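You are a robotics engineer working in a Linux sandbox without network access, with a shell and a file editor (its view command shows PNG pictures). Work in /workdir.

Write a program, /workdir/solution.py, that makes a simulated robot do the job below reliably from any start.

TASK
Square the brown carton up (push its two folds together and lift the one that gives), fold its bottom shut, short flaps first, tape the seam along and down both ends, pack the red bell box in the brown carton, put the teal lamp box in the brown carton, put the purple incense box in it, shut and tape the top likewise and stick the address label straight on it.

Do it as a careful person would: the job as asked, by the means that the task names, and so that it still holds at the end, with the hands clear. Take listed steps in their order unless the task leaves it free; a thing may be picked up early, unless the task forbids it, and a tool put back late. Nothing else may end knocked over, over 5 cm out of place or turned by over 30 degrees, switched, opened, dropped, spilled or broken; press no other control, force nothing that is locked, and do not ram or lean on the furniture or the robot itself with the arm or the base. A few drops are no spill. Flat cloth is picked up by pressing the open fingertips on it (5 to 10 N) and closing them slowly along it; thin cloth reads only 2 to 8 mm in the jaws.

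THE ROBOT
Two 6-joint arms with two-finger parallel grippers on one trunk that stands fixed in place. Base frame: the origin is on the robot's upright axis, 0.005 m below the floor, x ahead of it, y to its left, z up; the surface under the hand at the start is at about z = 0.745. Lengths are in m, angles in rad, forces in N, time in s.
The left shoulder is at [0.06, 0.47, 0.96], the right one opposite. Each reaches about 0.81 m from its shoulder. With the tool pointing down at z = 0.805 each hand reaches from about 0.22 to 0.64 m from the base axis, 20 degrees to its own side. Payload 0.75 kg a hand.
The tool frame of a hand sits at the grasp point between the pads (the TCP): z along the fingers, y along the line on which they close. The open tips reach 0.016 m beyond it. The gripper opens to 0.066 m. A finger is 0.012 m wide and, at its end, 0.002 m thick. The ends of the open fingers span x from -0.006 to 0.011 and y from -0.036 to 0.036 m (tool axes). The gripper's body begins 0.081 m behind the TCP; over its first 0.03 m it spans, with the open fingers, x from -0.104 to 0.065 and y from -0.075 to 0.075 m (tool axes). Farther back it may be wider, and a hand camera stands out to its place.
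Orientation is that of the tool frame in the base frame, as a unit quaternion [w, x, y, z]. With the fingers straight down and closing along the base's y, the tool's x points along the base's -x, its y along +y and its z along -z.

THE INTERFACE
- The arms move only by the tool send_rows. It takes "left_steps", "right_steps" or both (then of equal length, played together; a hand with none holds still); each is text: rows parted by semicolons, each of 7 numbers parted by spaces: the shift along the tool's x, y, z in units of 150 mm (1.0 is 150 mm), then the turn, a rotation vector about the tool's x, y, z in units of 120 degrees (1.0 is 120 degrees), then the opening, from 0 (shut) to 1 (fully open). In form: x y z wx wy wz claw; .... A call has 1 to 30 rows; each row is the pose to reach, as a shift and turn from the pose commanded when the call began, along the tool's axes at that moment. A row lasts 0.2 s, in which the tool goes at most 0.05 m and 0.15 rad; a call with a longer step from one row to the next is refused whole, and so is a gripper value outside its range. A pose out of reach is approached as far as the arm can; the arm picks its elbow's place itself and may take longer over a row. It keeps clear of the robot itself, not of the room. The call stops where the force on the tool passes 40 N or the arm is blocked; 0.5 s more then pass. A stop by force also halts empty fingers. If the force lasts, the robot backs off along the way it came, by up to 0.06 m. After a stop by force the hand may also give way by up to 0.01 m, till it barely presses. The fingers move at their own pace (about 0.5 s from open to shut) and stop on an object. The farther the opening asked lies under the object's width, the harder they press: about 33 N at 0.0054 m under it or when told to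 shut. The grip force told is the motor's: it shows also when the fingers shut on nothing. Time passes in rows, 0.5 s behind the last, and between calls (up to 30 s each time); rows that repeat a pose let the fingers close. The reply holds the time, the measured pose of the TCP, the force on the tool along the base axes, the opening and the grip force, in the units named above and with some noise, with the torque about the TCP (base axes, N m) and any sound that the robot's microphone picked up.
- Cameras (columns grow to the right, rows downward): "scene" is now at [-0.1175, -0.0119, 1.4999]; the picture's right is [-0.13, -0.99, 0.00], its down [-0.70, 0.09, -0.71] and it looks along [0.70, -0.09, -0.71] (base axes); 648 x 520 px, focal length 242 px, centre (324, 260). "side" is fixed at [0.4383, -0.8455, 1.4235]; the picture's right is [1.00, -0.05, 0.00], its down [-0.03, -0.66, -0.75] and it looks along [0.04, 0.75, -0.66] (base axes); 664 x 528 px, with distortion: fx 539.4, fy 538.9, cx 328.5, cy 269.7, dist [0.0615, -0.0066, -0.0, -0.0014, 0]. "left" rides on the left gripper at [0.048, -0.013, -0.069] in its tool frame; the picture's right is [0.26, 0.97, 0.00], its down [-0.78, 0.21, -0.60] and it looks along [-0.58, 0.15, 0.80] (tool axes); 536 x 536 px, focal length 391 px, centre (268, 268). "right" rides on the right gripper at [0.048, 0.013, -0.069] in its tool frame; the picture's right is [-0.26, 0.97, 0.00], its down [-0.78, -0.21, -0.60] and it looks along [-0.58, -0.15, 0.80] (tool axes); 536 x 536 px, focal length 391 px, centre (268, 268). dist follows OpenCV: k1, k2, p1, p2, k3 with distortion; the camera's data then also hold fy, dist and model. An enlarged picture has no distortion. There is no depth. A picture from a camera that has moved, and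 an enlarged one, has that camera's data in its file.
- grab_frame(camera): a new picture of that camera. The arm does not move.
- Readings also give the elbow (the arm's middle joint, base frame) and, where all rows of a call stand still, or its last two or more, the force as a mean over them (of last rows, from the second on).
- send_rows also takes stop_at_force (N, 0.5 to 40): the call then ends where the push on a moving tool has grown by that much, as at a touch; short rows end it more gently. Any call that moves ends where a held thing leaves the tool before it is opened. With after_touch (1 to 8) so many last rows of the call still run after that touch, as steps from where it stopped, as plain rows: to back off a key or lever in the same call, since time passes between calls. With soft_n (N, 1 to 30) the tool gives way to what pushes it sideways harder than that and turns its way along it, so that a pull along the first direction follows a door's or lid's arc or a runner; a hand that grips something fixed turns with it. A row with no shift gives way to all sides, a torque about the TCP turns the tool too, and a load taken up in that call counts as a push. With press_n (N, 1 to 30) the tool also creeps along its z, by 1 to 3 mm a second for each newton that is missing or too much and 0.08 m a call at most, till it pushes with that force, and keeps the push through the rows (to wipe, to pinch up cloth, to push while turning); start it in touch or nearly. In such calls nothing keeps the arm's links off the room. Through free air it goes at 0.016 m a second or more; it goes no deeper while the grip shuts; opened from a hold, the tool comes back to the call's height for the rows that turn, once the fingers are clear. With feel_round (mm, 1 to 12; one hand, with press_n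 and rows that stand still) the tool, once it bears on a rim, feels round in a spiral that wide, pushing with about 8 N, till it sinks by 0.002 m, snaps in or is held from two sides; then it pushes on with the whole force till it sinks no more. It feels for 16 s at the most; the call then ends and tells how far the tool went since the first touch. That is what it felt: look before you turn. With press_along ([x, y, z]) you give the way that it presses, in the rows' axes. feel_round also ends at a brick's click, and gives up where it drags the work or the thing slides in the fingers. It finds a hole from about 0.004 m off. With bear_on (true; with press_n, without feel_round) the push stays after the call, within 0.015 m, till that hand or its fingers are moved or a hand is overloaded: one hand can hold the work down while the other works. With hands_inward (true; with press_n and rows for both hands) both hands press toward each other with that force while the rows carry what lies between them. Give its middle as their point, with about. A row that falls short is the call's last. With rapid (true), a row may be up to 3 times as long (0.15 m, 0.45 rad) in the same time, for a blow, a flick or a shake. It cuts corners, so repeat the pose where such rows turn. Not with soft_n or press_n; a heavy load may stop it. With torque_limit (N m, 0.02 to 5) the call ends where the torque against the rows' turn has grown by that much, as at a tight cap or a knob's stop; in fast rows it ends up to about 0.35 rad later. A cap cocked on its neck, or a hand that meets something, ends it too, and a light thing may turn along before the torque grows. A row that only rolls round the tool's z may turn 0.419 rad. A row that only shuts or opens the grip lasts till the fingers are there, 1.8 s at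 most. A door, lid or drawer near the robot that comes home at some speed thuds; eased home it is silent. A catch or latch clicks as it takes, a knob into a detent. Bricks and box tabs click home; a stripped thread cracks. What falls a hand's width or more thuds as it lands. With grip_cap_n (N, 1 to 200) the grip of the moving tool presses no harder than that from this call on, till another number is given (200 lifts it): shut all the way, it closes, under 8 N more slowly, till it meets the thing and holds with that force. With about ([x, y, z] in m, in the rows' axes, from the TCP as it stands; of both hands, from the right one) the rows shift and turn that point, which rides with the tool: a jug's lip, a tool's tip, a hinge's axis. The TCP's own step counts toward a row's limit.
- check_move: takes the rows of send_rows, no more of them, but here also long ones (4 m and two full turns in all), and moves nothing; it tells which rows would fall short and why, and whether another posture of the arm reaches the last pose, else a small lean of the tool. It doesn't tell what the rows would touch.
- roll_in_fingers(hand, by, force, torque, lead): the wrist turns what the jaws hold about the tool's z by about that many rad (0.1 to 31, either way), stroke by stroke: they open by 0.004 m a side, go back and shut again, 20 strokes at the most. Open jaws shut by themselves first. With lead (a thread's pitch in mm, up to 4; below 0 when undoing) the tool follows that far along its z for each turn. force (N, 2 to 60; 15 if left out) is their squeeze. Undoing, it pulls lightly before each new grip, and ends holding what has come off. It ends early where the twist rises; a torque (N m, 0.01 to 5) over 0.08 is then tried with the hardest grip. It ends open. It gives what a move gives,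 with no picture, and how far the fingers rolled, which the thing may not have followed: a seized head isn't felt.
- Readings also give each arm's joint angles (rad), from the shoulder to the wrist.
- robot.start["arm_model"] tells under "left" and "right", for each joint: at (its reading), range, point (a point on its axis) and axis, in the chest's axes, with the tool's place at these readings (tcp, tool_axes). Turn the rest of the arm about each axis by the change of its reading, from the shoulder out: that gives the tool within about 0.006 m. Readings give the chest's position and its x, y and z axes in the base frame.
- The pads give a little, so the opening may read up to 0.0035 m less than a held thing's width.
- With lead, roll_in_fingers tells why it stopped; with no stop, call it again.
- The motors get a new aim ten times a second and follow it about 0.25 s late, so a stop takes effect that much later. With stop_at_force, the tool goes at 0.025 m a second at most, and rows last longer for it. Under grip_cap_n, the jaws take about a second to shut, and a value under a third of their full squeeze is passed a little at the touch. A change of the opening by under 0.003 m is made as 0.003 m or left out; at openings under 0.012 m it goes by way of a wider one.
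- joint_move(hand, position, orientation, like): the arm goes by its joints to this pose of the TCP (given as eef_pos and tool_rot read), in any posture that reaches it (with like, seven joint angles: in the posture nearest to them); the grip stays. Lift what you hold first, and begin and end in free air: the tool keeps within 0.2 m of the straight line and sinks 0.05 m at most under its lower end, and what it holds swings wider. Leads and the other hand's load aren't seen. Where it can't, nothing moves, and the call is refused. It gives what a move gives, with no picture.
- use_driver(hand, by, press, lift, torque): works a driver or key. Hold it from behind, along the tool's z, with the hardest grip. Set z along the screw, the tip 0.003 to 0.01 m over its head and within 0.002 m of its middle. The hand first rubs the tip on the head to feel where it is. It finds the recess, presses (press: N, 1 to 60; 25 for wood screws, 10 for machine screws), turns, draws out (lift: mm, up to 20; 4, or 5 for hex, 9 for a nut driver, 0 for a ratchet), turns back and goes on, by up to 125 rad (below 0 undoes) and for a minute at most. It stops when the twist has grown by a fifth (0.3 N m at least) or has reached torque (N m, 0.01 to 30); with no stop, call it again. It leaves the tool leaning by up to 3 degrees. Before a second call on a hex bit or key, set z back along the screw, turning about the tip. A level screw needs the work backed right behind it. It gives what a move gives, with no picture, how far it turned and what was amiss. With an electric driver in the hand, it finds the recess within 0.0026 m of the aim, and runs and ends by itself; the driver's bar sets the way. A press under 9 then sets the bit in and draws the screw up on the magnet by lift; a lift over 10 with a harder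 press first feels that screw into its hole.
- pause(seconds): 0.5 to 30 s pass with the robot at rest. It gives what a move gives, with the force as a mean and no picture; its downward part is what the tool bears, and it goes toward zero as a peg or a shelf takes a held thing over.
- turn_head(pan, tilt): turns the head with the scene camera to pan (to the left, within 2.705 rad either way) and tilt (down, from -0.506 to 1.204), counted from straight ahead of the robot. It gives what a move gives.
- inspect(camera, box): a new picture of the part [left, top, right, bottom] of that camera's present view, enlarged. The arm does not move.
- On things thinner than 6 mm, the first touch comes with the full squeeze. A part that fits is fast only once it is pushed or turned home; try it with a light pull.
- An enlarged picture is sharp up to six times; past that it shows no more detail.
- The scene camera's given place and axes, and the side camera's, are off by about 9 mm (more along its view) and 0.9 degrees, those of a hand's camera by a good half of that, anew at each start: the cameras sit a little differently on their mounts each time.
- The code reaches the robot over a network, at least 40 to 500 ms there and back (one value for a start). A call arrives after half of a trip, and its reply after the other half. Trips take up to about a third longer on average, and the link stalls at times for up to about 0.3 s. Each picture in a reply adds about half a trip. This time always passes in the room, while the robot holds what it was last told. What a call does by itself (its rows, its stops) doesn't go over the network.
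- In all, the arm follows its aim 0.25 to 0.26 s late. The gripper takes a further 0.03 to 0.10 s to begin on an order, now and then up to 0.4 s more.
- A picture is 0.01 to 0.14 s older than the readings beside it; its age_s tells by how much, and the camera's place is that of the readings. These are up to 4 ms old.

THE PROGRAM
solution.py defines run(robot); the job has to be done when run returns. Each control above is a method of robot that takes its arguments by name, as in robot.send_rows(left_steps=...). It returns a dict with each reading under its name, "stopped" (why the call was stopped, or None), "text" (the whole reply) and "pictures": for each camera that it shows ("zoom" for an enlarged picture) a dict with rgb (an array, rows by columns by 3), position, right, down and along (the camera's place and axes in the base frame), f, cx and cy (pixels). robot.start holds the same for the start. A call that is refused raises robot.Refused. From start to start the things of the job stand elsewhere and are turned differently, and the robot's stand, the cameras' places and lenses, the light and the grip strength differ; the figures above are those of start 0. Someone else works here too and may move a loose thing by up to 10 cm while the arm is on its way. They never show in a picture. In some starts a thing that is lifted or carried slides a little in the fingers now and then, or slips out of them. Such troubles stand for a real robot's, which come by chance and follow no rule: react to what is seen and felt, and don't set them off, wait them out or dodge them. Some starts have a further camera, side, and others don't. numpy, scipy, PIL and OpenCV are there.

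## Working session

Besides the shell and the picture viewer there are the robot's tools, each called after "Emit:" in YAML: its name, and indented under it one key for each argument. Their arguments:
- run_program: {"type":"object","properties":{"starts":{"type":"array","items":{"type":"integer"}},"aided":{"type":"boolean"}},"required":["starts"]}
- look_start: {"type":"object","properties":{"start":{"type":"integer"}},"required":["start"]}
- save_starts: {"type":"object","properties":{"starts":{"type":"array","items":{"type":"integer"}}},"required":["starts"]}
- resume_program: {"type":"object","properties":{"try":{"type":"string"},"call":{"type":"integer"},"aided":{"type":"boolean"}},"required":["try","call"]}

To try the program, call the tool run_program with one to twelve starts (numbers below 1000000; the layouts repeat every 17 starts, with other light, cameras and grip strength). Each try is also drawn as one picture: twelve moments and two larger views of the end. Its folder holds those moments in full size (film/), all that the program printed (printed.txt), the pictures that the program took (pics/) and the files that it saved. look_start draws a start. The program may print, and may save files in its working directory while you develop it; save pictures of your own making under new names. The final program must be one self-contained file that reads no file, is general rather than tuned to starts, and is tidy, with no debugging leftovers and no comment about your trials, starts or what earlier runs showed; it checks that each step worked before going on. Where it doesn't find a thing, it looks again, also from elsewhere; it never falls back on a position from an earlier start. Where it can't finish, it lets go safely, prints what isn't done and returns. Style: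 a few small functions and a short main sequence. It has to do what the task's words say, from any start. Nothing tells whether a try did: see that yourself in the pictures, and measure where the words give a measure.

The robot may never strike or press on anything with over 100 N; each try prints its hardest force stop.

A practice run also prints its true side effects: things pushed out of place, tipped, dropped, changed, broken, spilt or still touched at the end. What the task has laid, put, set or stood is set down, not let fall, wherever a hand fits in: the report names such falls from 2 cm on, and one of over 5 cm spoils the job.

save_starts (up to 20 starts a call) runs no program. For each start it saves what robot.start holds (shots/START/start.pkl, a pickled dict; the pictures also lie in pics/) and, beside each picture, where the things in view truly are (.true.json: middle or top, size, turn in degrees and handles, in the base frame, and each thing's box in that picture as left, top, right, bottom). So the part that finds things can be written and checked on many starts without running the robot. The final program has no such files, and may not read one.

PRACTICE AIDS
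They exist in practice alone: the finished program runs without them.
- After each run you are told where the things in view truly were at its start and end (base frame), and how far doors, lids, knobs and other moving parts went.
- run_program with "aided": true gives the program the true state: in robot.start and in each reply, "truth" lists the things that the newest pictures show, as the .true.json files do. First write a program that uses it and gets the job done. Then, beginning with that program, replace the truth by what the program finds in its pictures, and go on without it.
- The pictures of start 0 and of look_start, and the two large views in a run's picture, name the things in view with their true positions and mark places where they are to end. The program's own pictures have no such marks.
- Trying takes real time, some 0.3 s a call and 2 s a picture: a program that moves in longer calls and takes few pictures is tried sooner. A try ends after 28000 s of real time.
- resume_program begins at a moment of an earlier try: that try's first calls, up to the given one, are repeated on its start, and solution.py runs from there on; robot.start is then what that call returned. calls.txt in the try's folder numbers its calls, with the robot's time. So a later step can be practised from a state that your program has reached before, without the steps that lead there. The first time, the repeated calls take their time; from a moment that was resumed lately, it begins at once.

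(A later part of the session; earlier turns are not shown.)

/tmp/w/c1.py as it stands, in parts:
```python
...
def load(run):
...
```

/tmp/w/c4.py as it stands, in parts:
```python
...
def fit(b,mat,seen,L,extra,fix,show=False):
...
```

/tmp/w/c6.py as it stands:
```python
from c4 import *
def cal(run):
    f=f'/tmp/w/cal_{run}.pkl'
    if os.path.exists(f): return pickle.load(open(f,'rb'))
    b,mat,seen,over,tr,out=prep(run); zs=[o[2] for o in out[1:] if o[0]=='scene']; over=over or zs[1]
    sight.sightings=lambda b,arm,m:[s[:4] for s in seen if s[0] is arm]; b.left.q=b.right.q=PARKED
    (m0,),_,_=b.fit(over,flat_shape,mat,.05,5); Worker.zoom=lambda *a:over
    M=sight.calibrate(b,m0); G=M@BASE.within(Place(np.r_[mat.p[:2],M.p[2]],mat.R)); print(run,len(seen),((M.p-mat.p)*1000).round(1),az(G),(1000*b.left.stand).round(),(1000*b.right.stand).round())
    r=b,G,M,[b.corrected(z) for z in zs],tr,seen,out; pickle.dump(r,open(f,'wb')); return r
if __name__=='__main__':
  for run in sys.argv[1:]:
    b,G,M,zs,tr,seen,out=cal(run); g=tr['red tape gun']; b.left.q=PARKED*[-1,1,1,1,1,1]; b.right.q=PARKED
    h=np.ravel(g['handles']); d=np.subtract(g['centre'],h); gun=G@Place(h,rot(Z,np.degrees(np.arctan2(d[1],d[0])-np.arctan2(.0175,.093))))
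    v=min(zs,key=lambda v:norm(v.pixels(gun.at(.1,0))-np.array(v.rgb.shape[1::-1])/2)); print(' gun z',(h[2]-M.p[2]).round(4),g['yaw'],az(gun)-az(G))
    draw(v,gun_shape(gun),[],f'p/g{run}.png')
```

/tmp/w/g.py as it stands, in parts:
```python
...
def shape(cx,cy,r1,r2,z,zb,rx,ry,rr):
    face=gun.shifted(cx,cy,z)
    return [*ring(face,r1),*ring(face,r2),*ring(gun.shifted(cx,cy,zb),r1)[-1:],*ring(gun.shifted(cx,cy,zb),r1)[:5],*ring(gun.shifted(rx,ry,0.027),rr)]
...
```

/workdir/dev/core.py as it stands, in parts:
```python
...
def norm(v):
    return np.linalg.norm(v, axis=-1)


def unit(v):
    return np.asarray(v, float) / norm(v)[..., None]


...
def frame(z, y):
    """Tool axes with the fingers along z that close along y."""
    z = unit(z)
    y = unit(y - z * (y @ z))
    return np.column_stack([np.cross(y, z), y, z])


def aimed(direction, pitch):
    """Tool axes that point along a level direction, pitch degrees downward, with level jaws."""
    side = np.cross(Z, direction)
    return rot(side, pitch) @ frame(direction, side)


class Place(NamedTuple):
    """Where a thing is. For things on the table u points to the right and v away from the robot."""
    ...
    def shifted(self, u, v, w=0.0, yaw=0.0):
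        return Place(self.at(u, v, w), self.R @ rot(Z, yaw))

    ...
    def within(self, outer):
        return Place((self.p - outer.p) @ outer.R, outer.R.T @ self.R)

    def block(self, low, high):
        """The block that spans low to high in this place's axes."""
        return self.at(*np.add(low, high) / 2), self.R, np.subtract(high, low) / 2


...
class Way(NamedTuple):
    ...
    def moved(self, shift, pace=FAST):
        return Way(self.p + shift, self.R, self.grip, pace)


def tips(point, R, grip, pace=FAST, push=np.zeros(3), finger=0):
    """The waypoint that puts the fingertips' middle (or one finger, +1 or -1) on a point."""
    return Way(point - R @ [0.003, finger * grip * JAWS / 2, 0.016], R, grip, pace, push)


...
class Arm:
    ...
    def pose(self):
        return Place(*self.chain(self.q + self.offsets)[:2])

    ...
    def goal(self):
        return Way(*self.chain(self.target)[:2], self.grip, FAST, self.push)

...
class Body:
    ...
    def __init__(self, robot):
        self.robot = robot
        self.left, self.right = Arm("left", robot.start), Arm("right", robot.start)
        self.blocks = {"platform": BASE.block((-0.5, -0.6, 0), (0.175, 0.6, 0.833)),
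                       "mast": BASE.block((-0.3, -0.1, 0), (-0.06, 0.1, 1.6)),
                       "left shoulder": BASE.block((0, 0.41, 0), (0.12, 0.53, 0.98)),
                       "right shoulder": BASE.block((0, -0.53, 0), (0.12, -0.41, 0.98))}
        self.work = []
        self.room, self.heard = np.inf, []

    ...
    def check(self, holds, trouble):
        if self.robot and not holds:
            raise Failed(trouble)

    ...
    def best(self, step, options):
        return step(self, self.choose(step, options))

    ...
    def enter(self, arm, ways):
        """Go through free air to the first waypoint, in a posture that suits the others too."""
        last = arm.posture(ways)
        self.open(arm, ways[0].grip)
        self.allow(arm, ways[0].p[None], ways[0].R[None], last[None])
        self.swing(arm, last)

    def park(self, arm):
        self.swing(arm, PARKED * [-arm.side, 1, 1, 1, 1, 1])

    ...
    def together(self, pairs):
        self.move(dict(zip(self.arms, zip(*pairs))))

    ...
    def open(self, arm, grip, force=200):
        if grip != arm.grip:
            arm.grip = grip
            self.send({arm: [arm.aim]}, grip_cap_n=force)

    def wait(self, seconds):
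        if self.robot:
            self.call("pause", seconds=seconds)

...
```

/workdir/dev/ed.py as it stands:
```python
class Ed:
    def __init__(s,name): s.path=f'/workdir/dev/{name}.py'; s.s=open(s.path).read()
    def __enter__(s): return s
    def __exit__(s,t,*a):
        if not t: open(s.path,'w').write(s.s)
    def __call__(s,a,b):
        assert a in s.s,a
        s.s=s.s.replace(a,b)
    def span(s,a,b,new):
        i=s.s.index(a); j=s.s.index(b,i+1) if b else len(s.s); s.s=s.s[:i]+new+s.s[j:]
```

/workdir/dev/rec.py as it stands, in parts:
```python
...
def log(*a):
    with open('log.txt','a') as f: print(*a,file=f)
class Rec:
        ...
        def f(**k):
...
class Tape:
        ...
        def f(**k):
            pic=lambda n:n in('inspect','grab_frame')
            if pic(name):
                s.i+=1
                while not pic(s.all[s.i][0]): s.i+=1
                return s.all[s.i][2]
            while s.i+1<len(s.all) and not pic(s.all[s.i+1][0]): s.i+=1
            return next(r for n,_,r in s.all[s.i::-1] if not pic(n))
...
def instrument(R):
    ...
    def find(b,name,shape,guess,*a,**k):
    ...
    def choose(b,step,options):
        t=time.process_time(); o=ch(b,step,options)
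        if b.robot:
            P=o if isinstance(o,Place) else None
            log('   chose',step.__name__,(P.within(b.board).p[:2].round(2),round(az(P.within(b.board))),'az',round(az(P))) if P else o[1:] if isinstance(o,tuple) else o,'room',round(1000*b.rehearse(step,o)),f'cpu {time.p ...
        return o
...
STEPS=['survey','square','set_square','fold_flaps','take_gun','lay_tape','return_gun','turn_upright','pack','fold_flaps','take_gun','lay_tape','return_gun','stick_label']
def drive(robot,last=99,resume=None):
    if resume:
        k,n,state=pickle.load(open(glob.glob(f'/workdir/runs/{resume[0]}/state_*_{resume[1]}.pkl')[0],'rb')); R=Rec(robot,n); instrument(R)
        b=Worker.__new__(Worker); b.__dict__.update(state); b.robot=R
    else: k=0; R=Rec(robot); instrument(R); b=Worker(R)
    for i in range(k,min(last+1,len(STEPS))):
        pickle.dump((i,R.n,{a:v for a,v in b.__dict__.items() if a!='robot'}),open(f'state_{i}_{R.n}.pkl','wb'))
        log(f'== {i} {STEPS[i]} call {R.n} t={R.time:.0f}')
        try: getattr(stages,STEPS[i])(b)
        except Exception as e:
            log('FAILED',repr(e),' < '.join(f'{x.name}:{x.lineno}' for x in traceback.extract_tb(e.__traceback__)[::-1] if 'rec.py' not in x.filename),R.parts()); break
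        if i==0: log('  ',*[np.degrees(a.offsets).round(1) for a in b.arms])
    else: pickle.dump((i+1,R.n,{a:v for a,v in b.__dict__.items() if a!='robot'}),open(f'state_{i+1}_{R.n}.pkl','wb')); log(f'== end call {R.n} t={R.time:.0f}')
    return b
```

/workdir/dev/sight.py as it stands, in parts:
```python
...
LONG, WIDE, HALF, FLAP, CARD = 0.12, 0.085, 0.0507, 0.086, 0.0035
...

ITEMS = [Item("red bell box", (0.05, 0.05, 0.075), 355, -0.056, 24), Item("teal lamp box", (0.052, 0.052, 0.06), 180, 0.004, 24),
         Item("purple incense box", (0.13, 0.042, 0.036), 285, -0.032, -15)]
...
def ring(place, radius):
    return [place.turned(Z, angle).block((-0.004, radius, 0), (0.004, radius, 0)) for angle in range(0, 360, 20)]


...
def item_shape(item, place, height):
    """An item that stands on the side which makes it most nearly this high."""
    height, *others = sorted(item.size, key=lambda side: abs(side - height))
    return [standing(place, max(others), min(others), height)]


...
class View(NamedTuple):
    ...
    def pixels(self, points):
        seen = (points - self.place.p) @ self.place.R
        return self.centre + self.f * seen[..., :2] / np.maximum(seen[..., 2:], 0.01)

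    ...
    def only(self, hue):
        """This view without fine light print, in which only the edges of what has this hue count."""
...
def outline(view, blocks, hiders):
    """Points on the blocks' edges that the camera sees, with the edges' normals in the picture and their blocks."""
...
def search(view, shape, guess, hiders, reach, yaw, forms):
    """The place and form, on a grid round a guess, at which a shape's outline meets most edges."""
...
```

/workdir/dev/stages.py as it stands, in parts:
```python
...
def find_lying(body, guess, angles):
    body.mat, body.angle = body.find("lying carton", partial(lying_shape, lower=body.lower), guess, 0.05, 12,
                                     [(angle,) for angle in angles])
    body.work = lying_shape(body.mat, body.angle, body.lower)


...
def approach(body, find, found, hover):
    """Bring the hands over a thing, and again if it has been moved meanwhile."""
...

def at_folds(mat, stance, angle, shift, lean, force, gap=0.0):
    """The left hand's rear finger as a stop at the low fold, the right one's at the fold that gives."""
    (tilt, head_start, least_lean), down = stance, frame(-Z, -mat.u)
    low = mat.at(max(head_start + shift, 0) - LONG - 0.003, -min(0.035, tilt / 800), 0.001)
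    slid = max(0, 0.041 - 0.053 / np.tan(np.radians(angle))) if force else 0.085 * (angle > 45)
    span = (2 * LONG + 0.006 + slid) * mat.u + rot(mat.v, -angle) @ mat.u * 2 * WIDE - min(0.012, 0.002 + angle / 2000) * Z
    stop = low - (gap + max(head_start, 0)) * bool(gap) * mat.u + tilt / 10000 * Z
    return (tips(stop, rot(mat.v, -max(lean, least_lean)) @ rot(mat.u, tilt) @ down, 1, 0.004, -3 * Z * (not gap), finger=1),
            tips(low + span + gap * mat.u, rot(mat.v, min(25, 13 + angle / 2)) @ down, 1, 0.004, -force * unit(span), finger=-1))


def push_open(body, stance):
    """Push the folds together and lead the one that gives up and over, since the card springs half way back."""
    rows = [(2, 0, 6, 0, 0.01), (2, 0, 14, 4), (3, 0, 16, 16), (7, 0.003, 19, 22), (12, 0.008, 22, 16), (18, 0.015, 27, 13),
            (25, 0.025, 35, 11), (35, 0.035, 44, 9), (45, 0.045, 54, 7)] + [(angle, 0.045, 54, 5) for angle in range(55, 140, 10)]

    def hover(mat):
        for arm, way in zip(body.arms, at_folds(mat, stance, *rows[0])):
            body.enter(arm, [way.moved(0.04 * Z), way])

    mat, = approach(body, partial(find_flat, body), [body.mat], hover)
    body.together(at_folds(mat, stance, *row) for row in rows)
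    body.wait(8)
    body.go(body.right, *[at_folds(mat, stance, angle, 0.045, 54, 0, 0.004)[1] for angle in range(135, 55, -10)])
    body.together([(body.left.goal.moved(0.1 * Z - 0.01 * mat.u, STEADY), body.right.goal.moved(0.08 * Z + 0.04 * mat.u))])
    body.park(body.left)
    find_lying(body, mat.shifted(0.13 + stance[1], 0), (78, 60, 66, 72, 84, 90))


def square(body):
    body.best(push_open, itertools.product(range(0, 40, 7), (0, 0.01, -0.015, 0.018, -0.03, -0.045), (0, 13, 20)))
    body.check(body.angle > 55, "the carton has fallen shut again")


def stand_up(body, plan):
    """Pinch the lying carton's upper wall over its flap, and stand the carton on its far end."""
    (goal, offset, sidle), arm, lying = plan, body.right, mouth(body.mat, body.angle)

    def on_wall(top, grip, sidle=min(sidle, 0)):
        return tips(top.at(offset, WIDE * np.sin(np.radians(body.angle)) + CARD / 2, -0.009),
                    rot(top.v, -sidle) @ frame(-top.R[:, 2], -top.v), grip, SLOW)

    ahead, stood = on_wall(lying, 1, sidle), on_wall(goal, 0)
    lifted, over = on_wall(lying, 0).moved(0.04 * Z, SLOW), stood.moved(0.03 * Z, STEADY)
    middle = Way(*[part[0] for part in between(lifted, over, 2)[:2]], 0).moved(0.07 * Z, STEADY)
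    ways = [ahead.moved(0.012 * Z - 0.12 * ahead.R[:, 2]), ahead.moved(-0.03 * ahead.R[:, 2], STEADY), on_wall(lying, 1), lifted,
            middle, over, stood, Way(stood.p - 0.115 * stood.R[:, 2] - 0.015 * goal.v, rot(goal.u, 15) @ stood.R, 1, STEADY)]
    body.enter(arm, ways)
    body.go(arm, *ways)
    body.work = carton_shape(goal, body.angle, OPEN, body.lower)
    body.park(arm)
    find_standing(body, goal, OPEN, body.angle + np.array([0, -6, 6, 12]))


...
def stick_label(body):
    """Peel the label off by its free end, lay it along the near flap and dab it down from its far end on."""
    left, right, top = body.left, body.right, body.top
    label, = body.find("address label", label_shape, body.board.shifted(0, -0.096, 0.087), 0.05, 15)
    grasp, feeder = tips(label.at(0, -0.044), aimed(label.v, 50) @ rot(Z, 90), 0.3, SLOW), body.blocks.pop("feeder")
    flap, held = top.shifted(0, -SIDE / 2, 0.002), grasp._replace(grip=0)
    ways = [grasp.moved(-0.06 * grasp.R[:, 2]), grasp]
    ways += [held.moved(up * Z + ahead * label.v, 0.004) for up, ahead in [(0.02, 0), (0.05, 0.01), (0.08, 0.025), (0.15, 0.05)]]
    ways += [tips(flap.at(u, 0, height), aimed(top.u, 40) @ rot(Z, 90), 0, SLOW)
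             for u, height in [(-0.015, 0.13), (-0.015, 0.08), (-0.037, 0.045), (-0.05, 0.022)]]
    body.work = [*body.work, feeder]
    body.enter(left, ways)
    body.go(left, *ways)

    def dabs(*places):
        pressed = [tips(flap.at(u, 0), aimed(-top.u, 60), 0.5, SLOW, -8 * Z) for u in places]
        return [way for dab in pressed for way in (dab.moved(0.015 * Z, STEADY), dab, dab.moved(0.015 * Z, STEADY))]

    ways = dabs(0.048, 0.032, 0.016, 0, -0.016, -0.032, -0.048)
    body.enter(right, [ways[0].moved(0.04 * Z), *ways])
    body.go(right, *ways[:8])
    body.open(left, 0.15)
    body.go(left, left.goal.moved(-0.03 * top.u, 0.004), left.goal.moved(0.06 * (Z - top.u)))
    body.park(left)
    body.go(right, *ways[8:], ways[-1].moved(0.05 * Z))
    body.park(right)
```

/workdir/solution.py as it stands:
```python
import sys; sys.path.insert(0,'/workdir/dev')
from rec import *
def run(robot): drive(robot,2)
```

View /workdir/pics/m.png

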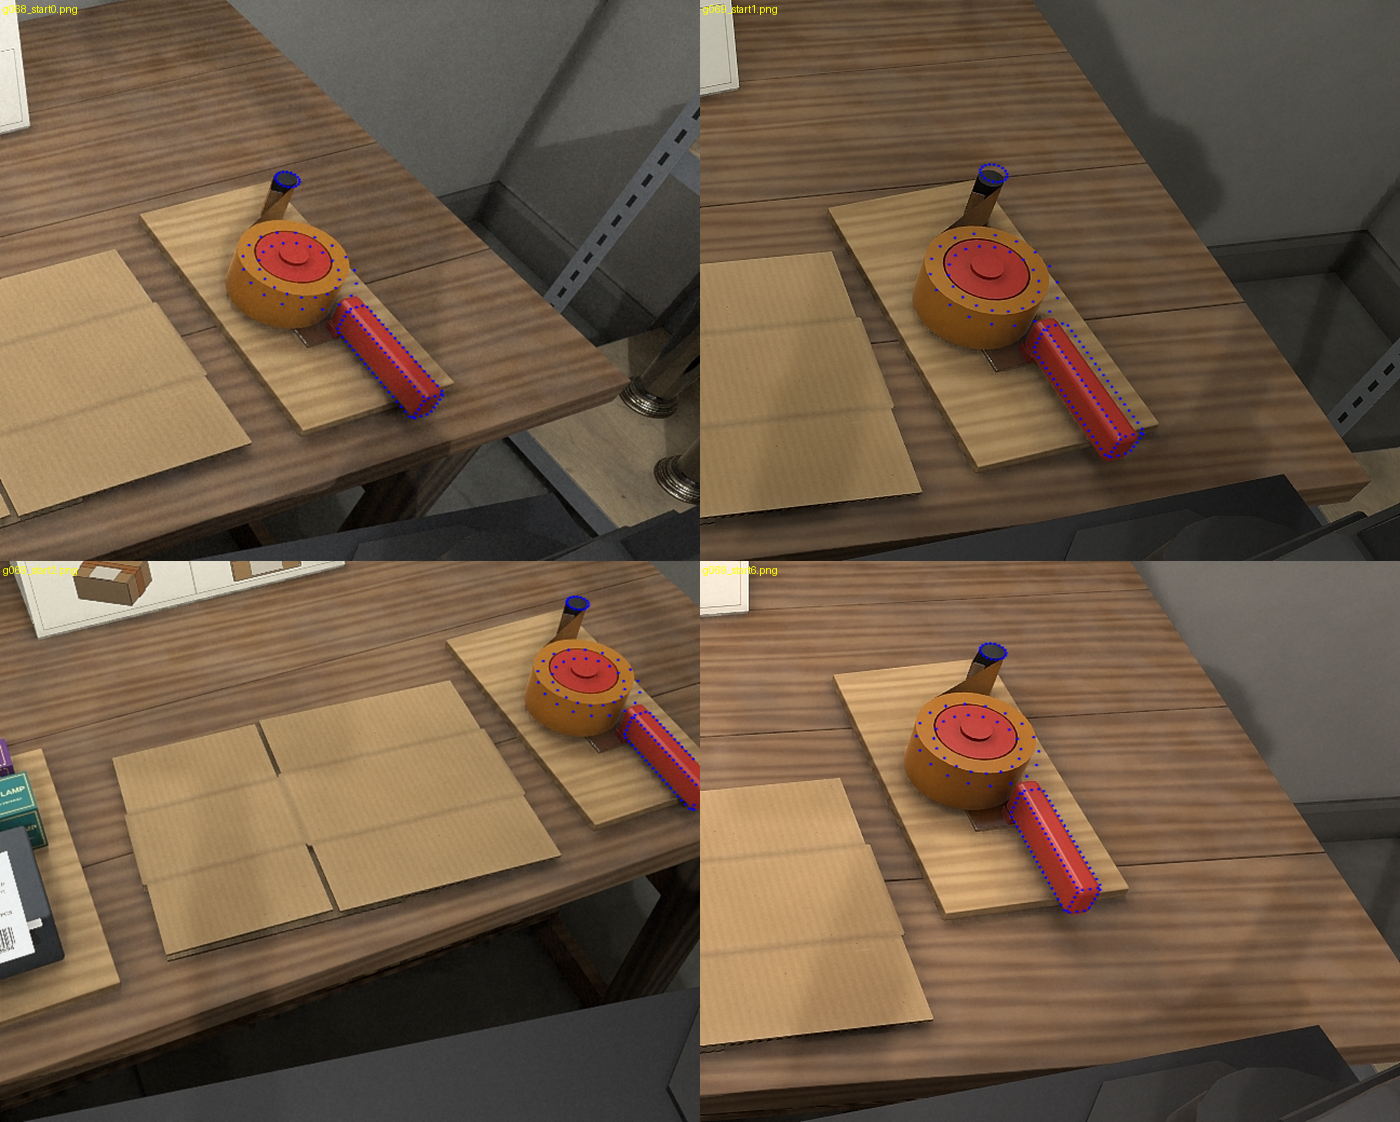

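```bash
cd /tmp/w && cat > c7.py <<'E'
from c6 import *
for run in sys.argv[1:]:
    b,G,M,zs,tr,seen,out=cal(run); g=tr['red tape gun']; b.left.q=PARKED*[-1,1,1,1,1,1]; b.right.q=PARKED
    h=np.ravel(g['handles']); d=np.subtract(g['centre'],h); gun=G@Place(h,rot(Z,np.degrees(np.arctan2(d[1],d[0])-np.arctan2(.0175,.093))))
    near=lambda p:sorted(zs,key=lambda v:norm(v.pixels(p)-np.array(v.rgb.shape[1::-1])/2))
    v=near(gun.at(.1,0))[0]; sh=lambda P,a,c:ring(P,a/100)+ring(P,c/100)
    (P,a,c),s,_=b.fit(v,sh,gun.shifted(.126,.028,.024),.01,1,[(5.45,3.87)],free=(0,1)); print(run,P.within(gun).p,a,c,s)
    b.blocks={'platform':b.blocks['platform']}; o=tr['teal lamp box']; B=(G@Place(np.array(o['centre']),rot(Z,o['yaw']))).shifted(-.05,-.044); B=Place(np.r_[B.p[:2],M.p[2]],B.R)
    for v in near(B.p)[:3]:
        (P,),s,_=b.fit(v,board_shape,B.shifted(.01,.01),.05,3); print('   board',round(s,2),(P.within(B).p*1000).round(),round(az(P.within(B)),1))
    b.blocks['feeder']=B.block((-0.06, -0.155, 0), (0.06, -0.011, 0.087))
    for it in ITEMS:
        o=tr[it.name]; T=G@Place(np.array(o['centre']),rot(Z,o['yaw'])); r=[]
        for v in near(T.p)[:3]:
            (P,h),s,_=b.fit(v.only(it.hue),partial(item_shape,it),B.shifted(0,.08,BOARD),.11,45,[(h,) for h in dict.fromkeys(it.size[::-1]) if h<.1]); r.append(f'{s:.2f} {(P.within(T).p[:2]*1000).round()} {(az(P.within(T))+45)%90-45:.0f} h{h}')
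        b.blocks[it],=item_shape(it,P,h); print('  ',it.name,' | '.join(r))
E
export OMP_NUM_THREADS=1; (python3 c7.py 068_start0 069_start1 > a.txt 2>&1 &  python3 c7.py 069_start6 069_start2 > b.txt 2>&1; wait); cat a.txt b.txt
```

```text
068_start0 [0.1324 0.0258 0.024 ] 5.411532685090972 3.8223541181826906 1.0
   board 0.78 [ 0. -1.  0.] 0.1
   board 0.79 [ 0. -1.  0.] 0.1
   board 0.89 [-0. -1.  0.] 0.1
Traceback (most recent call last):
  File "/tmp/w/c7.py", line 15, in <module>
    (P,h),s,_=b.fit(v.only(it.hue),partial(item_shape,it),B.shifted(0,.08,BOARD),.11,45,[(h,) for h in dict.fromkeys(it.size[::-1]) if h<.1]); r.append(f'{s:.2f} {(P.within(T).p[:2]*1000).round()} {(az(P.within(T))+45)%90-45:.0f} h{h}')
              ~~~~~^^^^^^^^^^^^^^^^^^^^^^^^^^^^^^^^^^^^^^^^^^^^^^^^^^^^^^^^^^^^^^^^^^^^^^^^^^^^^^^^^^^^^^^^^^^^^^^^^^^^^^^^^^^^^^^^^^^^^^^^^^
  File "/workdir/dev/sight.py", line 271, in fit
    return refine(view, shape, *search(view, shape, guess, hiders, reach, yaw, forms), hiders, free)
  File "/workdir/dev/sight.py", line 201, in refine
    edges = Edges(view, shape(*changed(x)), hiders, reach)
  File "/workdir/dev/sight.py", line 149, in __init__
    raise Failed("a thing is hidden from the camera")
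core.Failed: a thing is hidden from the camera
069_start6 [0.1299 0.0261 0.024 ] 5.433312661574316 3.827814901529541 0.9444444444444444
   board 0.75 [0. 3. 0.] 0.6
   board 0.74 [0. 3. 0.] 0.5
   board 0.74 [0. 4. 0.] 0.6
   red bell box 0.89 [-0. -2.] 0 h0.075 | 0.84 [-0. -2.] 0 h0.075 | 0.84 [-0. -2.] 0 h0.075
   teal lamp box 0.95 [ 0. -2.] 1 h0.06 | 0.88 [ 0. -2.] 1 h0.06 | 0.91 [ 0. -2.] 1 h0.06
   purple incense box 0.96 [-1. -1.] -0 h0.036 | 0.97 [-1. -1.] 0 h0.036 | 0.97 [-1. -1.] 0 h0.036
069_start2 [0.1314 0.0254 0.024 ] 5.418996564828861 3.821566057209001 1.0
   board 0.85 [ 0. -1.  0.] 0.1
   board 0.86 [ 0. -1.  0.] 0.1
   board 0.9 [ 0. -1.  0.] 0.2
Traceback (most recent call last):
  File "/tmp/w/c7.py", line 15, in <module>
    (P,h),s,_=b.fit(v.only(it.hue),partial(item_shape,it),B.shifted(0,.08,BOARD),.11,45,[(h,) for h in dict.fromkeys(it.size[::-1]) if h<.1]); r.append(f'{s:.2f} {(P.within(T).p[:2]*1000).round()} {(az(P.within(T))+45)%90-45:.0f} h{h}')
              ~~~~~^^^^^^^^^^^^^^^^^^^^^^^^^^^^^^^^^^^^^^^^^^^^^^^^^^^^^^^^^^^^^^^^^^^^^^^^^^^^^^^^^^^^^^^^^^^^^^^^^^^^^^^^^^^^^^^^^^^^^^^^^^
  File "/workdir/dev/sight.py", line 271, in fit
    return refine(view, shape, *search(view, shape, guess, hiders, reach, yaw, forms), hiders, free)
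  File "/workdir/dev/sight.py", line 201, in refine
    edges = Edges(view, shape(*changed(x)), hiders, reach)
  File "/workdir/dev/sight.py", line 149, in __init__
    raise Failed("a thing is hidden from the camera")
core.Failed: a thing is hidden from the camera
```

```bash
cd /tmp/w && cat > e1.py <<'E'
import sys; sys.path.insert(0,'/workdir/dev')
from ed import Ed
with Ed('sight') as e:
    e("np.array([0.114, 0.031, 0])","np.array([0.131, 0.0255, 0])")
    e("*ring(face, 0.0545), *ring(face, 0.0387)","*ring(face, 0.0542), *ring(face, 0.0382)")
    e("def search(view, shape, guess, hiders, reach","def search(view, shape, guess, reach")
    e("""        owners, spots, normals = outline(view, blocks, hiders)
        some""","""        owners, spots, normals = outline(view, blocks, [])
        some""")
    e("search(view, shape, guess, hiders, reach","search(view, shape, guess, reach")
E
python3 e1.py; export OMP_NUM_THREADS=1; (python3 c7.py 068_start0 069_start1 > a.txt 2>&1 &  python3 c7.py 069_start6 069_start2 > b.txt 2>&1; wait); cat a.txt b.txt | grep -v board; cd /workdir; for s in 1 2 6; do tail -n 9 runs/069_start$s/trace.txt; echo; done; ls runs/069_start1/film | head -20
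```

```text
068_start0 [0.1324 0.0258 0.024 ] 5.411532685090972 3.8223541181826906 1.0
Traceback (most recent call last):
  File "/tmp/w/c7.py", line 15, in <module>
    (P,h),s,_=b.fit(v.only(it.hue),partial(item_shape,it),B.shifted(0,.08,BOARD),.11,45,[(h,) for h in dict.fromkeys(it.size[::-1]) if h<.1]); r.append(f'{s:.2f} {(P.within(T).p[:2]*1000).round()} {(az(P.within(T))+45)%90-45:.0f} h{h}')
              ~~~~~^^^^^^^^^^^^^^^^^^^^^^^^^^^^^^^^^^^^^^^^^^^^^^^^^^^^^^^^^^^^^^^^^^^^^^^^^^^^^^^^^^^^^^^^^^^^^^^^^^^^^^^^^^^^^^^^^^^^^^^^^^
  File "/workdir/dev/sight.py", line 271, in fit
    return refine(view, shape, *search(view, shape, guess, reach, yaw, forms), hiders, free)
  File "/workdir/dev/sight.py", line 201, in refine
    edges = Edges(view, shape(*changed(x)), hiders, reach)
  File "/workdir/dev/sight.py", line 149, in __init__
    raise Failed("a thing is hidden from the camera")
core.Failed: a thing is hidden from the camera
069_start6 [0.1299 0.0261 0.024 ] 5.433312661574316 3.827814901529541 0.9444444444444444
   red bell box 0.89 [-0. -2.] 0 h0.075 | 0.84 [-0. -2.] 0 h0.075 | 0.84 [-0. -2.] 0 h0.075
   teal lamp box 0.95 [ 0. -2.] 1 h0.06 | 0.88 [ 0. -2.] 1 h0.06 | 0.91 [ 0. -2.] 1 h0.06
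   purple incense box 0.96 [-1. -1.] -0 h0.036 | 0.97 [-1. -1.] 0 h0.036 | 0.97 [-1. -1.] 0 h0.036
069_start2 [0.1314 0.0254 0.024 ] 5.418996564828861 3.821566057209001 1.0
Traceback (most recent call last):
  File "/tmp/w/c7.py", line 15, in <module>
    (P,h),s,_=b.fit(v.only(it.hue),partial(item_shape,it),B.shifted(0,.08,BOARD),.11,45,[(h,) for h in dict.fromkeys(it.size[::-1]) if h<.1]); r.append(f'{s:.2f} {(P.within(T).p[:2]*1000).round()} {(az(P.within(T))+45)%90-45:.0f} h{h}')
              ~~~~~^^^^^^^^^^^^^^^^^^^^^^^^^^^^^^^^^^^^^^^^^^^^^^^^^^^^^^^^^^^^^^^^^^^^^^^^^^^^^^^^^^^^^^^^^^^^^^^^^^^^^^^^^^^^^^^^^^^^^^^^^^
  File "/workdir/dev/sight.py", line 271, in fit
    return refine(view, shape, *search(view, shape, guess, reach, yaw, forms), hiders, free)
  File "/workdir/dev/sight.py", line 201, in refine
    edges = Edges(view, shape(*changed(x)), hiders, reach)
  File "/workdir/dev/sight.py", line 149, in __init__
    raise Failed("a thing is hidden from the camera")
core.Failed: a thing is hidden from the camera
99 259 hover:101 | l F[-6 10  4] w66 | r F[3 0 5] w66 [0.416, -0.099, 0.747] y-95.0 t0 lw=2
100 260 hover:101 | l F[-6  9  3] w66 | r F[3 0 5] w66 [0.416, -0.099, 0.747] y-95.0 t0 lw=2
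102 270 push_open:104 | l F[2 3 4] w66 | r F[ 4 -6 -7] w66 [0.419, -0.111, 0.761] y-95.0 t7 lw=2
103 276 push_open:104 | l F[-1 15 15] w66 | r F[ -1 -16  -8] w66 [0.421, -0.136, 0.75] y-96.0 t2 lw=51
104 283 push_open:104 | l F[ 3 14 12] w65 | r F[4 3 9] w65 [0.409, -0.228, 0.747] y-96.0 t0 lw=127
105 286 push_open:104 | l F[ 4 16 11] w62 | r F[ -2 -10  33] w66 [0.407, -0.238, 0.748] y-95.0 t1 lbf=4 lw=135
106 294 push_open:105 | l F[ 4 15 11] w62 | r F[ -3 -11  30] w66 [0.408, -0.238, 0.747] y-95.0 t0 bbf=-2 lbf=4 lw=135
107 301 push_open:106 | l F[ 1 17 15] w65 | r F[12  4 -3] w66 [0.401, -0.284, 0.748] y-93.0 t0 lw=117
108 307 push_open:106 | l F[0 0 1] w65 | r F[-1  0  6] w65 [0.401, -0.29, 0.747] y-93.0 t0 lw=95 rtf=3

78 176 survey:51 | l F[12 -2  6] w66 | r F[9 4 5] w66 [0.491, -0.129, 0.747] y-85.0 t0 
79 176 survey:51 | l F[12 -4  6] w66 | r F[9 3 3] w66 [0.491, -0.129, 0.747] y-85.0 t0 
85 195 hover:101 | l F[-12  21   1] w66 | r F[9 3 4] w66 [0.491, -0.129, 0.747] y-85.0 t0 lw=2
86 196 hover:101 | l F[ 6 -9  2] w66 | r F[9 4 5] w66 [0.491, -0.129, 0.747] y-85.0 t0 lw=2
87 199 hover:101 | l F[ 5 -8  3] w66 | r F[3 1 4] w66 [0.491, -0.129, 0.747] y-85.0 t0 lw=2
88 200 hover:101 | l F[ 6 -9  2] w66 | r F[4 1 4] w66 [0.491, -0.129, 0.747] y-85.0 t0 lw=2
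90 210 push_open:104 | l F[ 9 -5  0] w66 | r F[-2 -6 -8] w66 [0.5, -0.138, 0.763] y-87.0 t7 lw=2
91 216 push_open:104 | l F[ 0  3 10] w66 | r F[-1 -2 -7] w66 [0.502, -0.151, 0.804] y-85.0 t28 lw=2
92 222 push_open:104 | l F[0 1 2] w66 | r F[ 3 -3  1] w66 [0.505, -0.149, 0.805] y-83.0 t29 lw=17

87 203 find_item:8 | l F[12 -3  6] w66 | r F[12  3  6] w66 [0.436, -0.104, 0.739] y-94.0 t0 
88 204 find_item:8 | l F[11 -2  5] w66 | r F[12  3  6] w66 [0.436, -0.104, 0.739] y-94.0 t0 
91 214 hover:101 | l F[-9 13  3] w66 | r F[11  2  6] w66 [0.436, -0.104, 0.739] y-94.0 t0 lw=2
92 215 hover:101 | l F[-1  1  3] w66 | r F[11  3  6] w66 [0.436, -0.104, 0.739] y-94.0 t0 lw=2
93 218 hover:101 | l F[0 0 3] w66 | r F[2 1 5] w66 [0.436, -0.104, 0.739] y-94.0 t0 lw=2
94 219 hover:101 | l F[0 1 3] w66 | r F[2 1 6] w66 [0.436, -0.104, 0.739] y-94.0 t0 lw=2
96 229 push_open:104 | l F[ 0 -5 11] w66 | r F[  7 -14  -7] w66 [0.436, -0.129, 0.761] y-94.0 t5 lw=2
97 236 push_open:104 | l F[-2 -2 10] w66 | r F[ 0 -1 -8] w66 [0.43, -0.152, 0.778] y-93.0 t19 lw=23
98 241 push_open:104 | l F[-1  2  1] w66 | r F[3 0 0] w66 [0.436, -0.143, 0.796] y-91.0 t28 lw=22

00_0s.png
01_14s.png
02_29s.png
03_52s.png
04_81s.png
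05_113s.png
06_128s.png
07_152s.png
08_187s.png
09_231s.png
10_259s.png
11_307s.png
```

```bash
cd /tmp/w && cat > e1.py <<'E'
import sys; sys.path.insert(0,'/workdir/dev')
from ed import Ed
with Ed('stages') as e:
    e.span('def at_folds(','def stand_up','''def at_folds(mat, stance, angle, shift, lean, force, gap=0.0):
    """The left hand's rear finger as a stop at the low fold, the right one's at the fold that gives."""
    (tilt, head_start, least_lean), down = stance, frame(-Z, -mat.u)
    low = mat.at(max(head_start + shift, 0) - LONG - 0.002, -min(0.035, tilt / 800), CARD)
    slid = max(0, 0.041 - 0.053 / np.tan(np.radians(angle))) if force else 0.088 * (angle > 45)
    span = (2 * LONG + 0.005 + slid) * mat.u + rot(mat.v, -angle) @ mat.u * 2 * WIDE
    below = rot(mat.v, -max(angle, 75)) @ mat.u * np.clip(angle / 5000, 0.006, 0.014)
    stop = low - (gap + max(head_start, 0)) * bool(gap) * mat.u + (tilt / 10000 - 0.0025) * Z
    return (tips(stop, rot(mat.v, -max(lean, least_lean)) @ rot(mat.u, tilt) @ down, 1, 0.004,
                 0.6 * force * mat.u - 2 * Z * (not gap), finger=1),
            tips(low + span - below + gap * mat.u, rot(mat.v, np.clip(angle / 3, 13, 24)) @ down, 1, 0.004, -force * unit(span), finger=-1))


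def push_open(body, stance, force):
    """Push the folds together and lead the one that gives up and over, since the card springs half way back."""
    rows = [(2, 0, 6, 0, 0.01), (2, 0, 14, 4), (3, 0, 16, 12), (8, 0.003, 19, force), (12, 0.008, 22, force),
            (18, 0.015, 27, 0.85 * force), (25, 0.025, 35, 15), (35, 0.035, 44, 10)]

    def hover(mat):
        for arm, way in zip(body.arms, at_folds(mat, stance, *rows[0])):
            body.enter(arm, [way.moved(0.04 * Z), way])

    def follow(rows):
        body.together(at_folds(body.mat, stance, *row) for row in rows)

    body.mat, = approach(body, partial(find_flat, body), [body.mat], hover)
    follow(rows[:4])
    follow(rows[4:])
    if body.robot and norm(np.subtract(*[arm.pose.at(0, arm.side * JAWS / 2, 0.016) for arm in body.arms])) > 0.404:
        return follow(rows[::-1])
    follow([(45, 0.045, 54, 7)] + [(angle, 0.045, 54, 4) for angle in range(52, 140, 10)])
    body.wait(8)
    body.go(body.right, *[at_folds(body.mat, stance, angle, 0.045, 54, 0, 0.003)[1] for angle in range(132, 80, -10)])
    body.together([(body.left.goal.moved(0.1 * Z - 0.02 * body.mat.u, STEADY), body.right.goal.moved(0.07 * (Z + body.mat.u), SLOW))])
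    body.park(body.left)
    find_lying(body, body.mat.shifted(0.13 + stance[1], 0), (78, 60, 66, 72, 84, 90))


def square(body):
    stances, body.angle = list(itertools.product(range(0, 40, 7), (0, 0.01, -0.015, 0.018, -0.03, -0.045), (0, 13, 20))), 0
    for force in (23, 27, 30):
        if not body.angle:
            body.best(partial(push_open, force=force), stances)
    body.check(body.angle > 55, "the carton does not open")


''')
    e('''    label, = body.find("address label", label_shape, body.board.shifted(0, -0.096, 0.087), 0.05, 15)
    grasp, feeder = tips(label.at(0, -0.044), aimed(label.v, 50) @ rot(Z, 90), 0.3, SLOW), body.blocks.pop("feeder")
''','''    feeder = body.blocks.pop("feeder")
    label, = body.find("address label", label_shape, body.board.shifted(0, -0.096, 0.087), 0.05, 15)
    grasp = tips(label.at(0, -0.044), aimed(label.v, 50) @ rot(Z, 90), 0.3, SLOW)
''')
with Ed('rec') as e:
    e("step.__name__","getattr(step,'func',step).__name__")
    e("pickle.load(open(glob.glob(f'/workdir/runs/{resume[0]}/state_*_{resume[1]}.pkl')[0],'rb'))","pickle.load(open(resume,'rb'))")
    e("def drive(robot,last=99,resume=None):\n","""def state_file(robot):
    t=robot.start.get('time_s',1e9); s=os.getcwd().split('_')[-1]
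    if t<1: return None
    return min(sorted(glob.glob(f'/workdir/runs/*_{s}/state_*_t*.pkl'))[::-1],key=lambda f:abs(float(f[:-4].split('_t')[-1])-t))
def drive(robot,last=99):
    resume=state_file(robot)
    if resume: log('resume',resume[14:],robot.start.get('time_s'))
""")
    e("f'state_{i}_{R.n}.pkl'","f'state_{i}_{R.n}_t{R.time:.1f}.pkl'")
    e("f'state_{i+1}_{R.n}.pkl'","f'state_{i+1}_{R.n}_t{R.time:.1f}.pkl'")
    e("o[1:] if isinstance(o,tuple) else o","[x for x in o if not isinstance(x,Place)] if isinstance(o,tuple) else o")
E
python3 e1.py; python3 - <<'E'
import sys; sys.path.insert(0,'/workdir/dev')
from rec import *
T=Tape('069_start2'); print(T.all[84][2].keys(), T.all[84][2]['text'][:300])
E
cat m1.py; cd /workdir; sed -i 's/drive(robot,2)/drive(robot,3)/' solution.py
```

```text
dict_keys(['stopped', 'text', '5.47 times; it has an f, cx and cy of its own', 'truth', 'pictures']) 5.47 times; it has an f, cx and cy of its own
import sys; sys.path.insert(0,'/workdir/dev')
from plan import *
for s in range(int(sys.argv[1]),17,2):
    b=world(s); print(s)
    diag(b,push_open,list(itertools.product(range(0, 40, 7), (0, 0.01, -0.015, 0.018, -0.03, -0.045), (0, 13, 20))))
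    try: square(b)
    except Failed: b.mat=b.mat.shifted(.13,0); b.angle=78; b.park(b.left)
    def bottom(d,spot): stand_at(d, spot.shifted(0.02, 0.005)); shear(d, spot); seal(d)
    def packing(d,c): d.top=c.shifted(ASIDE,0); d.spot=c; d.lower=SHUT; d.park(d.right); pack(d); seal(d)
    diag(b,bottom,list(spots(b,2*HALF+FLAP))); diag(b,packing,[c for c in spots(b,2*HALF+CARD/2) if has_room(b,c.shifted(ASIDE,0))])
```

```bash
cd /tmp/w && cat > e1.py <<'E'
import sys; sys.path.insert(0,'/workdir/dev')
from ed import Ed
with Ed('rec') as e:
    e("        if i==0: log('  ',*[np.degrees(a.offsets).round(1) for a in b.arms])\n","        b.wait(0.5)\n")
E
python3 e1.py
```

```text
(no output)
```

Emit:
run_program:
  starts: [2,3,6]
  aided: true

```text
start 2: the program ran to its end; ended at 267 s after 111 calls; force stops 1, the hardest at 40 N; side effects: carton is still touched; carton right is still touched; picture: runs/070_start2/film.png
truly, at the start (base frame, m): brown carton middle [0.491, -0.129, 0.747], turned -85.0 degrees; red bell box middle [0.504, 0.203, 0.794], turned -81.0 degrees; brown carton inside top [0.447, -0.132, 0.833], turned -85.0 degrees; teal lamp box middle [0.521, 0.104, 0.787], turned -81.0 degrees; purple incense box middle [0.596, 0.167, 0.775], turned -81.0 degrees; address label middle [0.374, 0.131, 0.832], turned -81.0 degrees; label feeder middle [0.4, 0.135, 0.794], turned -81.0 degrees; order board middle [0.468, 0.146, 0.751], turned -81.0 degrees; brown carton left bottom flap middle [0.398, -0.101, 0.754], turned to 0.0 degrees (shut 90.0, open 0.0); brown carton front bottom flap middle [0.397, -0.136, 0.747], turned to 0.0 degrees (shut 90.0, open 0.0); brown carton left wall middle [0.488, -0.094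, 0.754], turned to 2.0 degrees (shut 90.0, open 0.0); brown carton back bottom flap middle [0.411, -0.306, 0.757], turned to 0.0 degrees (shut 90.0, open 0.0); brown carton right bottom flap middle [0.418, -0.34, 0.75], turned to -0.0 degrees (shut 90.0, open 0.0); brown carton left top flap middle [0.578, -0.087, 0.754], turned to 0.0 degrees (shut 90.0, open 0.0); brown carton back wall middle [0.505, -0.298, 0.757], turned to 178.0 degrees (shut 90.0, open 0.0)
truly, at the end (base frame, m): brown carton middle [0.504, -0.119, 0.753], turned -89.0 degrees; red bell box middle [0.504, 0.203, 0.794], turned -81.0 degrees; brown carton inside top [0.459, -0.115, 0.84], turned -89.0 degrees; teal lamp box middle [0.521, 0.104, 0.787], turned -81.0 degrees; purple incense box middle [0.596, 0.167, 0.775], turned -81.0 degrees; address label middle [0.374, 0.131, 0.832], turned -81.0 degrees; brown carton right wall middle [0.508, -0.324, 0.768], turned to 2.0 degrees (shut 90.0, open 0.0); brown carton left wall middle [0.503, -0.084, 0.758], turned to 2.0 degrees (shut 90.0, open 0.0); brown carton left bottom flap middle [0.413, -0.086, 0.758], turned to 0.0 degrees (shut 90.0, open 0.0); brown carton right bottom flap middle [0.418, -0.325, 0.768], turned to -0.0 degrees (shut 90.0, open 0.0); brown carton back wall middle [0.507, -0.288, 0.772], turned to 178.0 degrees (shut 90.0, open 0.0); brown carton front bottom flap middle [0.41, -0.121, 0.753], turned to 0.0 degrees (shut 90.0, open 0.0); brown carton back bottom flap middle [0.413, -0.29, 0.773], turned to 0.0 degrees (shut 90.0, open 0.0); brown carton right top flap middle [0.598, -0.322, 0.767], turned to -0.0 degrees (shut 90.0, open 0.0); brown carton left top flap middle [0.593, -0.082, 0.758], turned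 to 0.0 degrees (shut 90.0, open 0.0); brown carton back top flap middle [0.601, -0.286, 0.772], turned to 0.0 degrees (shut 90.0, open 0.0)
truly, parts that move: brown carton left bottom flap turns from 90 (shut) to 0 (open) degrees: 0 at the start, 0 to 0 on the way, 0 at the end; brown carton front bottom flap turns from 90 (shut) to 0 (open) degrees: 0 at the start, 0 to 0 on the way, 0 at the end; brown carton left wall turns from 90 (shut) to 0 (open) degrees: 2 at the start, 2 to 2 on the way, 2 at the end; brown carton back bottom flap turns from 90 (shut) to 0 (open) degrees: 0 at the start, 0 to 0 on the way, 0 at the end; brown carton right bottom flap turns from 90 (shut) to 0 (open) degrees: -0 at the start, -0 to -0 on the way, -0 at the end; brown carton left top flap turns from 90 (shut) to 0 (open) degrees: 0 at the start, 0 to 0 on the way, 0 at the end; brown carton back wall turns from 90 (shut) to 0 (open) degrees: 178 at the start, 178 to 178 on the way, 178 at the end; brown carton right wall turns from 90 (shut) to 0 (open) degrees: 2 at the start, 2 to 2 on the way, 2 at the end

start 3: the program ran to its end; ended at 286 s after 113 calls; force stops 0; side effects: carton left is still touched; picture: runs/070_start3/film.png
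truly, at the start (base frame, m): brown carton middle [0.44, -0.084, 0.751], turned -83.0 degrees; red bell box middle [0.527, 0.228, 0.799], turned -94.0 degrees; brown carton inside top [0.395, -0.09, 0.838], turned -83.0 degrees; teal lamp box middle [0.521, 0.128, 0.791], turned -94.0 degrees; purple incense box middle [0.609, 0.172, 0.779], turned -94.0 degrees; address label middle [0.384, 0.188, 0.837], turned -94.0 degrees; brown carton left bottom flap middle [0.346, -0.061, 0.758], turned to 0.0 degrees (shut 90.0, open 0.0); brown carton front bottom flap middle [0.346, -0.096, 0.751], turned to 0.0 degrees (shut 90.0, open 0.0); brown carton left wall middle [0.435, -0.049, 0.758], turned to 2.0 degrees (shut 90.0, open 0.0); brown carton back bottom flap middle [0.368, -0.265, 0.761], turned to 0.0 degrees (shut 90.0, open 0.0); label feeder middle [0.41, 0.186, 0.799], turned -94.0 degrees; brown carton back wall middle [0.461, -0.253, 0.761], turned to 178.0 degrees (shut 90.0, open 0.0); brown carton right bottom flap middle [0.376, -0.299, 0.754], turned to -0.0 degrees (shut 90.0, open 0.0); brown carton left top flap middle [0.524, -0.038, 0.758], turned to 0.0 degrees (shut 90.0, open 0.0); brown carton front top flap middle [0.533, -0.073, 0.751], turned to 0.0 degrees (shut 90.0, open 0.0); brown carton right wall middle [0.465, -0.288, 0.754], turned to 2.0 degrees (shut 90.0, open 0.0)
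truly, at the end (base frame, m): brown carton middle [0.447, -0.07, 0.751], turned -84.0 degrees; red bell box middle [0.527, 0.228, 0.799], turned -94.0 degrees; brown carton inside top [0.402, -0.075, 0.838], turned -84.0 degrees; teal lamp box middle [0.521, 0.128, 0.791], turned -94.0 degrees; purple incense box middle [0.609, 0.172, 0.779], turned -94.0 degrees; address label middle [0.384, 0.188, 0.837], turned -94.0 degrees; brown carton left wall middle [0.443, -0.036, 0.758], turned to 2.0 degrees (shut 90.0, open 0.0); brown carton right wall middle [0.468, -0.275, 0.754], turned to 2.0 degrees (shut 90.0, open 0.0); brown carton left bottom flap middle [0.354, -0.045, 0.758], turned to 0.0 degrees (shut 90.0, open 0.0); brown carton right bottom flap middle [0.378, -0.284, 0.754], turned to -0.0 degrees (shut 90.0, open 0.0); brown carton back wall middle [0.464, -0.239, 0.761], turned to 178.0 degrees (shut 90.0, open 0.0); brown carton front bottom flap middle [0.354, -0.08, 0.751], turned to 0.2 degrees (shut 90.0, open 0.0); brown carton left top flap middle [0.533, -0.026, 0.758], turned to 0.0 degrees (shut 90.0, open 0.0); brown carton right top flap middle [0.557, -0.265, 0.754], turned to -0.0 degrees (shut 90.0, open 0.0); brown carton back bottom flap middle [0.371, -0.249, 0.761], turned to 0.0 degrees (shut 90.0, open 0.0); red tape gun middle [0.432, -0.503, 0.79], turned 4.0 degrees
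truly, parts that move: brown carton left bottom flap turns from 90 (shut) to 0 (open) degrees: 0 at the start, 0 to 0 on the way, 0 at the end; brown carton front bottom flap turns from 90 (shut) to 0 (open) degrees: 0 at the start, 0 to 0.2 on the way, 0.2 at the end; brown carton left wall turns from 90 (shut) to 0 (open) degrees: 2 at the start, 2 to 2 on the way, 2 at the end; brown carton back bottom flap turns from 90 (shut) to 0 (open) degrees: 0 at the start, 0 to 0 on the way, 0 at the end; brown carton back wall turns from 90 (shut) to 0 (open) degrees: 178 at the start, 178 to 178 on the way, 178 at the end; brown carton right bottom flap turns from 90 (shut) to 0 (open) degrees: -0 at the start, -0 to -0 on the way, -0 at the end; brown carton left top flap turns from 90 (shut) to 0 (open) degrees: 0 at the start, 0 to 0 on the way, 0 at the end; brown carton front top flap turns from 90 (shut) to 0 (open) degrees: 0 at the start, 0 to 0.2 on the way, 0.2 at the end

start 6: the program ran to its end; ended at 271 s after 111 calls; force stops 0; side effects: none; picture: runs/070_start6/film.png
truly, at the start (base frame, m): brown carton middle [0.436, -0.104, 0.739], turned -94.0 degrees; red bell box middle [0.556, 0.175, 0.787], turned -97.0 degrees; brown carton inside top [0.392, -0.101, 0.826], turned -94.0 degrees; teal lamp box middle [0.545, 0.076, 0.779], turned -97.0 degrees; purple incense box middle [0.635, 0.115, 0.767], turned -97.0 degrees; address label middle [0.411, 0.141, 0.824], turned -97.0 degrees; brown carton front bottom flap middle [0.343, -0.098, 0.739], turned to 0.0 degrees (shut 90.0, open 0.0); brown carton left bottom flap middle [0.349, -0.063, 0.746], turned to 0.0 degrees (shut 90.0, open 0.0); brown carton left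 wall middle [0.439, -0.069, 0.746], turned to 2.0 degrees (shut 90.0, open 0.0); brown carton back bottom flap middle [0.331, -0.267, 0.749], turned to 0.0 degrees (shut 90.0, open 0.0); brown carton back wall middle [0.425, -0.274, 0.749], turned to 178.0 degrees (shut 90.0, open 0.0); label feeder middle [0.437, 0.138, 0.787], turned -97.0 degrees; brown carton front top flap middle [0.53, -0.111, 0.739], turned to 0.0 degrees (shut 90.0, open 0.0); brown carton left top flap middle [0.528, -0.075, 0.746], turned to 0.0 degrees (shut 90.0, open 0.0); brown carton back top flap middle [0.518, -0.28, 0.749], turned to 0.0 degrees (shut 90.0, open 0.0); order board middle [0.506, 0.13, 0.743], turned -97.0 degrees
truly, at the end (base frame, m): brown carton middle [0.441, -0.117, 0.739], turned -94.0 degrees; red bell box middle [0.558, 0.179, 0.787], turned -97.0 degrees; brown carton inside top [0.396, -0.114, 0.826], turned -94.0 degrees; teal lamp box middle [0.546, 0.079, 0.779], turned -97.0 degrees; purple incense box middle [0.636, 0.118, 0.767], turned -97.0 degrees; address label middle [0.413, 0.148, 0.824], turned -98.0 degrees; brown carton left wall middle [0.443, -0.082, 0.746], turned to 2.0 degrees (shut 90.0, open 0.0); brown carton left bottom flap middle [0.354, -0.076, 0.746], turned to 0.0 degrees (shut 90.0, open 0.0); brown carton right bottom flap middle [0.337, -0.315, 0.742], turned to -0.0 degrees (shut 90.0, open 0.0); brown carton back wall middle [0.429, -0.286, 0.749], turned to 178.0 degrees (shut 90.0, open 0.0); brown carton front bottom flap middle [0.347, -0.11, 0.739], turned to 0.0 degrees (shut 90.0, open 0.0); brown carton back bottom flap middle [0.335, -0.28, 0.749], turned to 0.0 degrees (shut 90.0, open 0.0); brown carton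 left top flap middle [0.533, -0.088, 0.746], turned to 0.0 degrees (shut 90.0, open 0.0); brown carton back top flap middle [0.523, -0.293, 0.749], turned to 0.0 degrees (shut 90.0, open 0.0); brown carton front top flap middle [0.534, -0.123, 0.739], turned to 0.1 degrees (shut 90.0, open 0.0); label feeder middle [0.438, 0.144, 0.787], turned -98.0 degrees
truly, parts that move: brown carton front bottom flap turns from 90 (shut) to 0 (open) degrees: 0 at the start, 0 to 0 on the way, 0 at the end; brown carton left bottom flap turns from 90 (shut) to 0 (open) degrees: 0 at the start, 0 to 0 on the way, 0 at the end; brown carton left wall turns from 90 (shut) to 0 (open) degrees: 2 at the start, 2 to 2 on the way, 2 at the end; brown carton back bottom flap turns from 90 (shut) to 0 (open) degrees: 0 at the start, 0 to 0 on the way, 0 at the end; brown carton back wall turns from 90 (shut) to 0 (open) degrees: 178 at the start, 178 to 178 on the way, 178 at the end; brown carton front top flap turns from 90 (shut) to 0 (open) degrees: 0 at the start, 0 to 0.1 on the way, 0.1 at the end; brown carton left top flap turns from 90 (shut) to 0 (open) degrees: 0 at the start, 0 to 0 on the way, 0 at the end; brown carton back top flap turns from 90 (shut) to 0 (open) degrees: 0 at the start, 0 to 0 on the way, 0 at the end
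```

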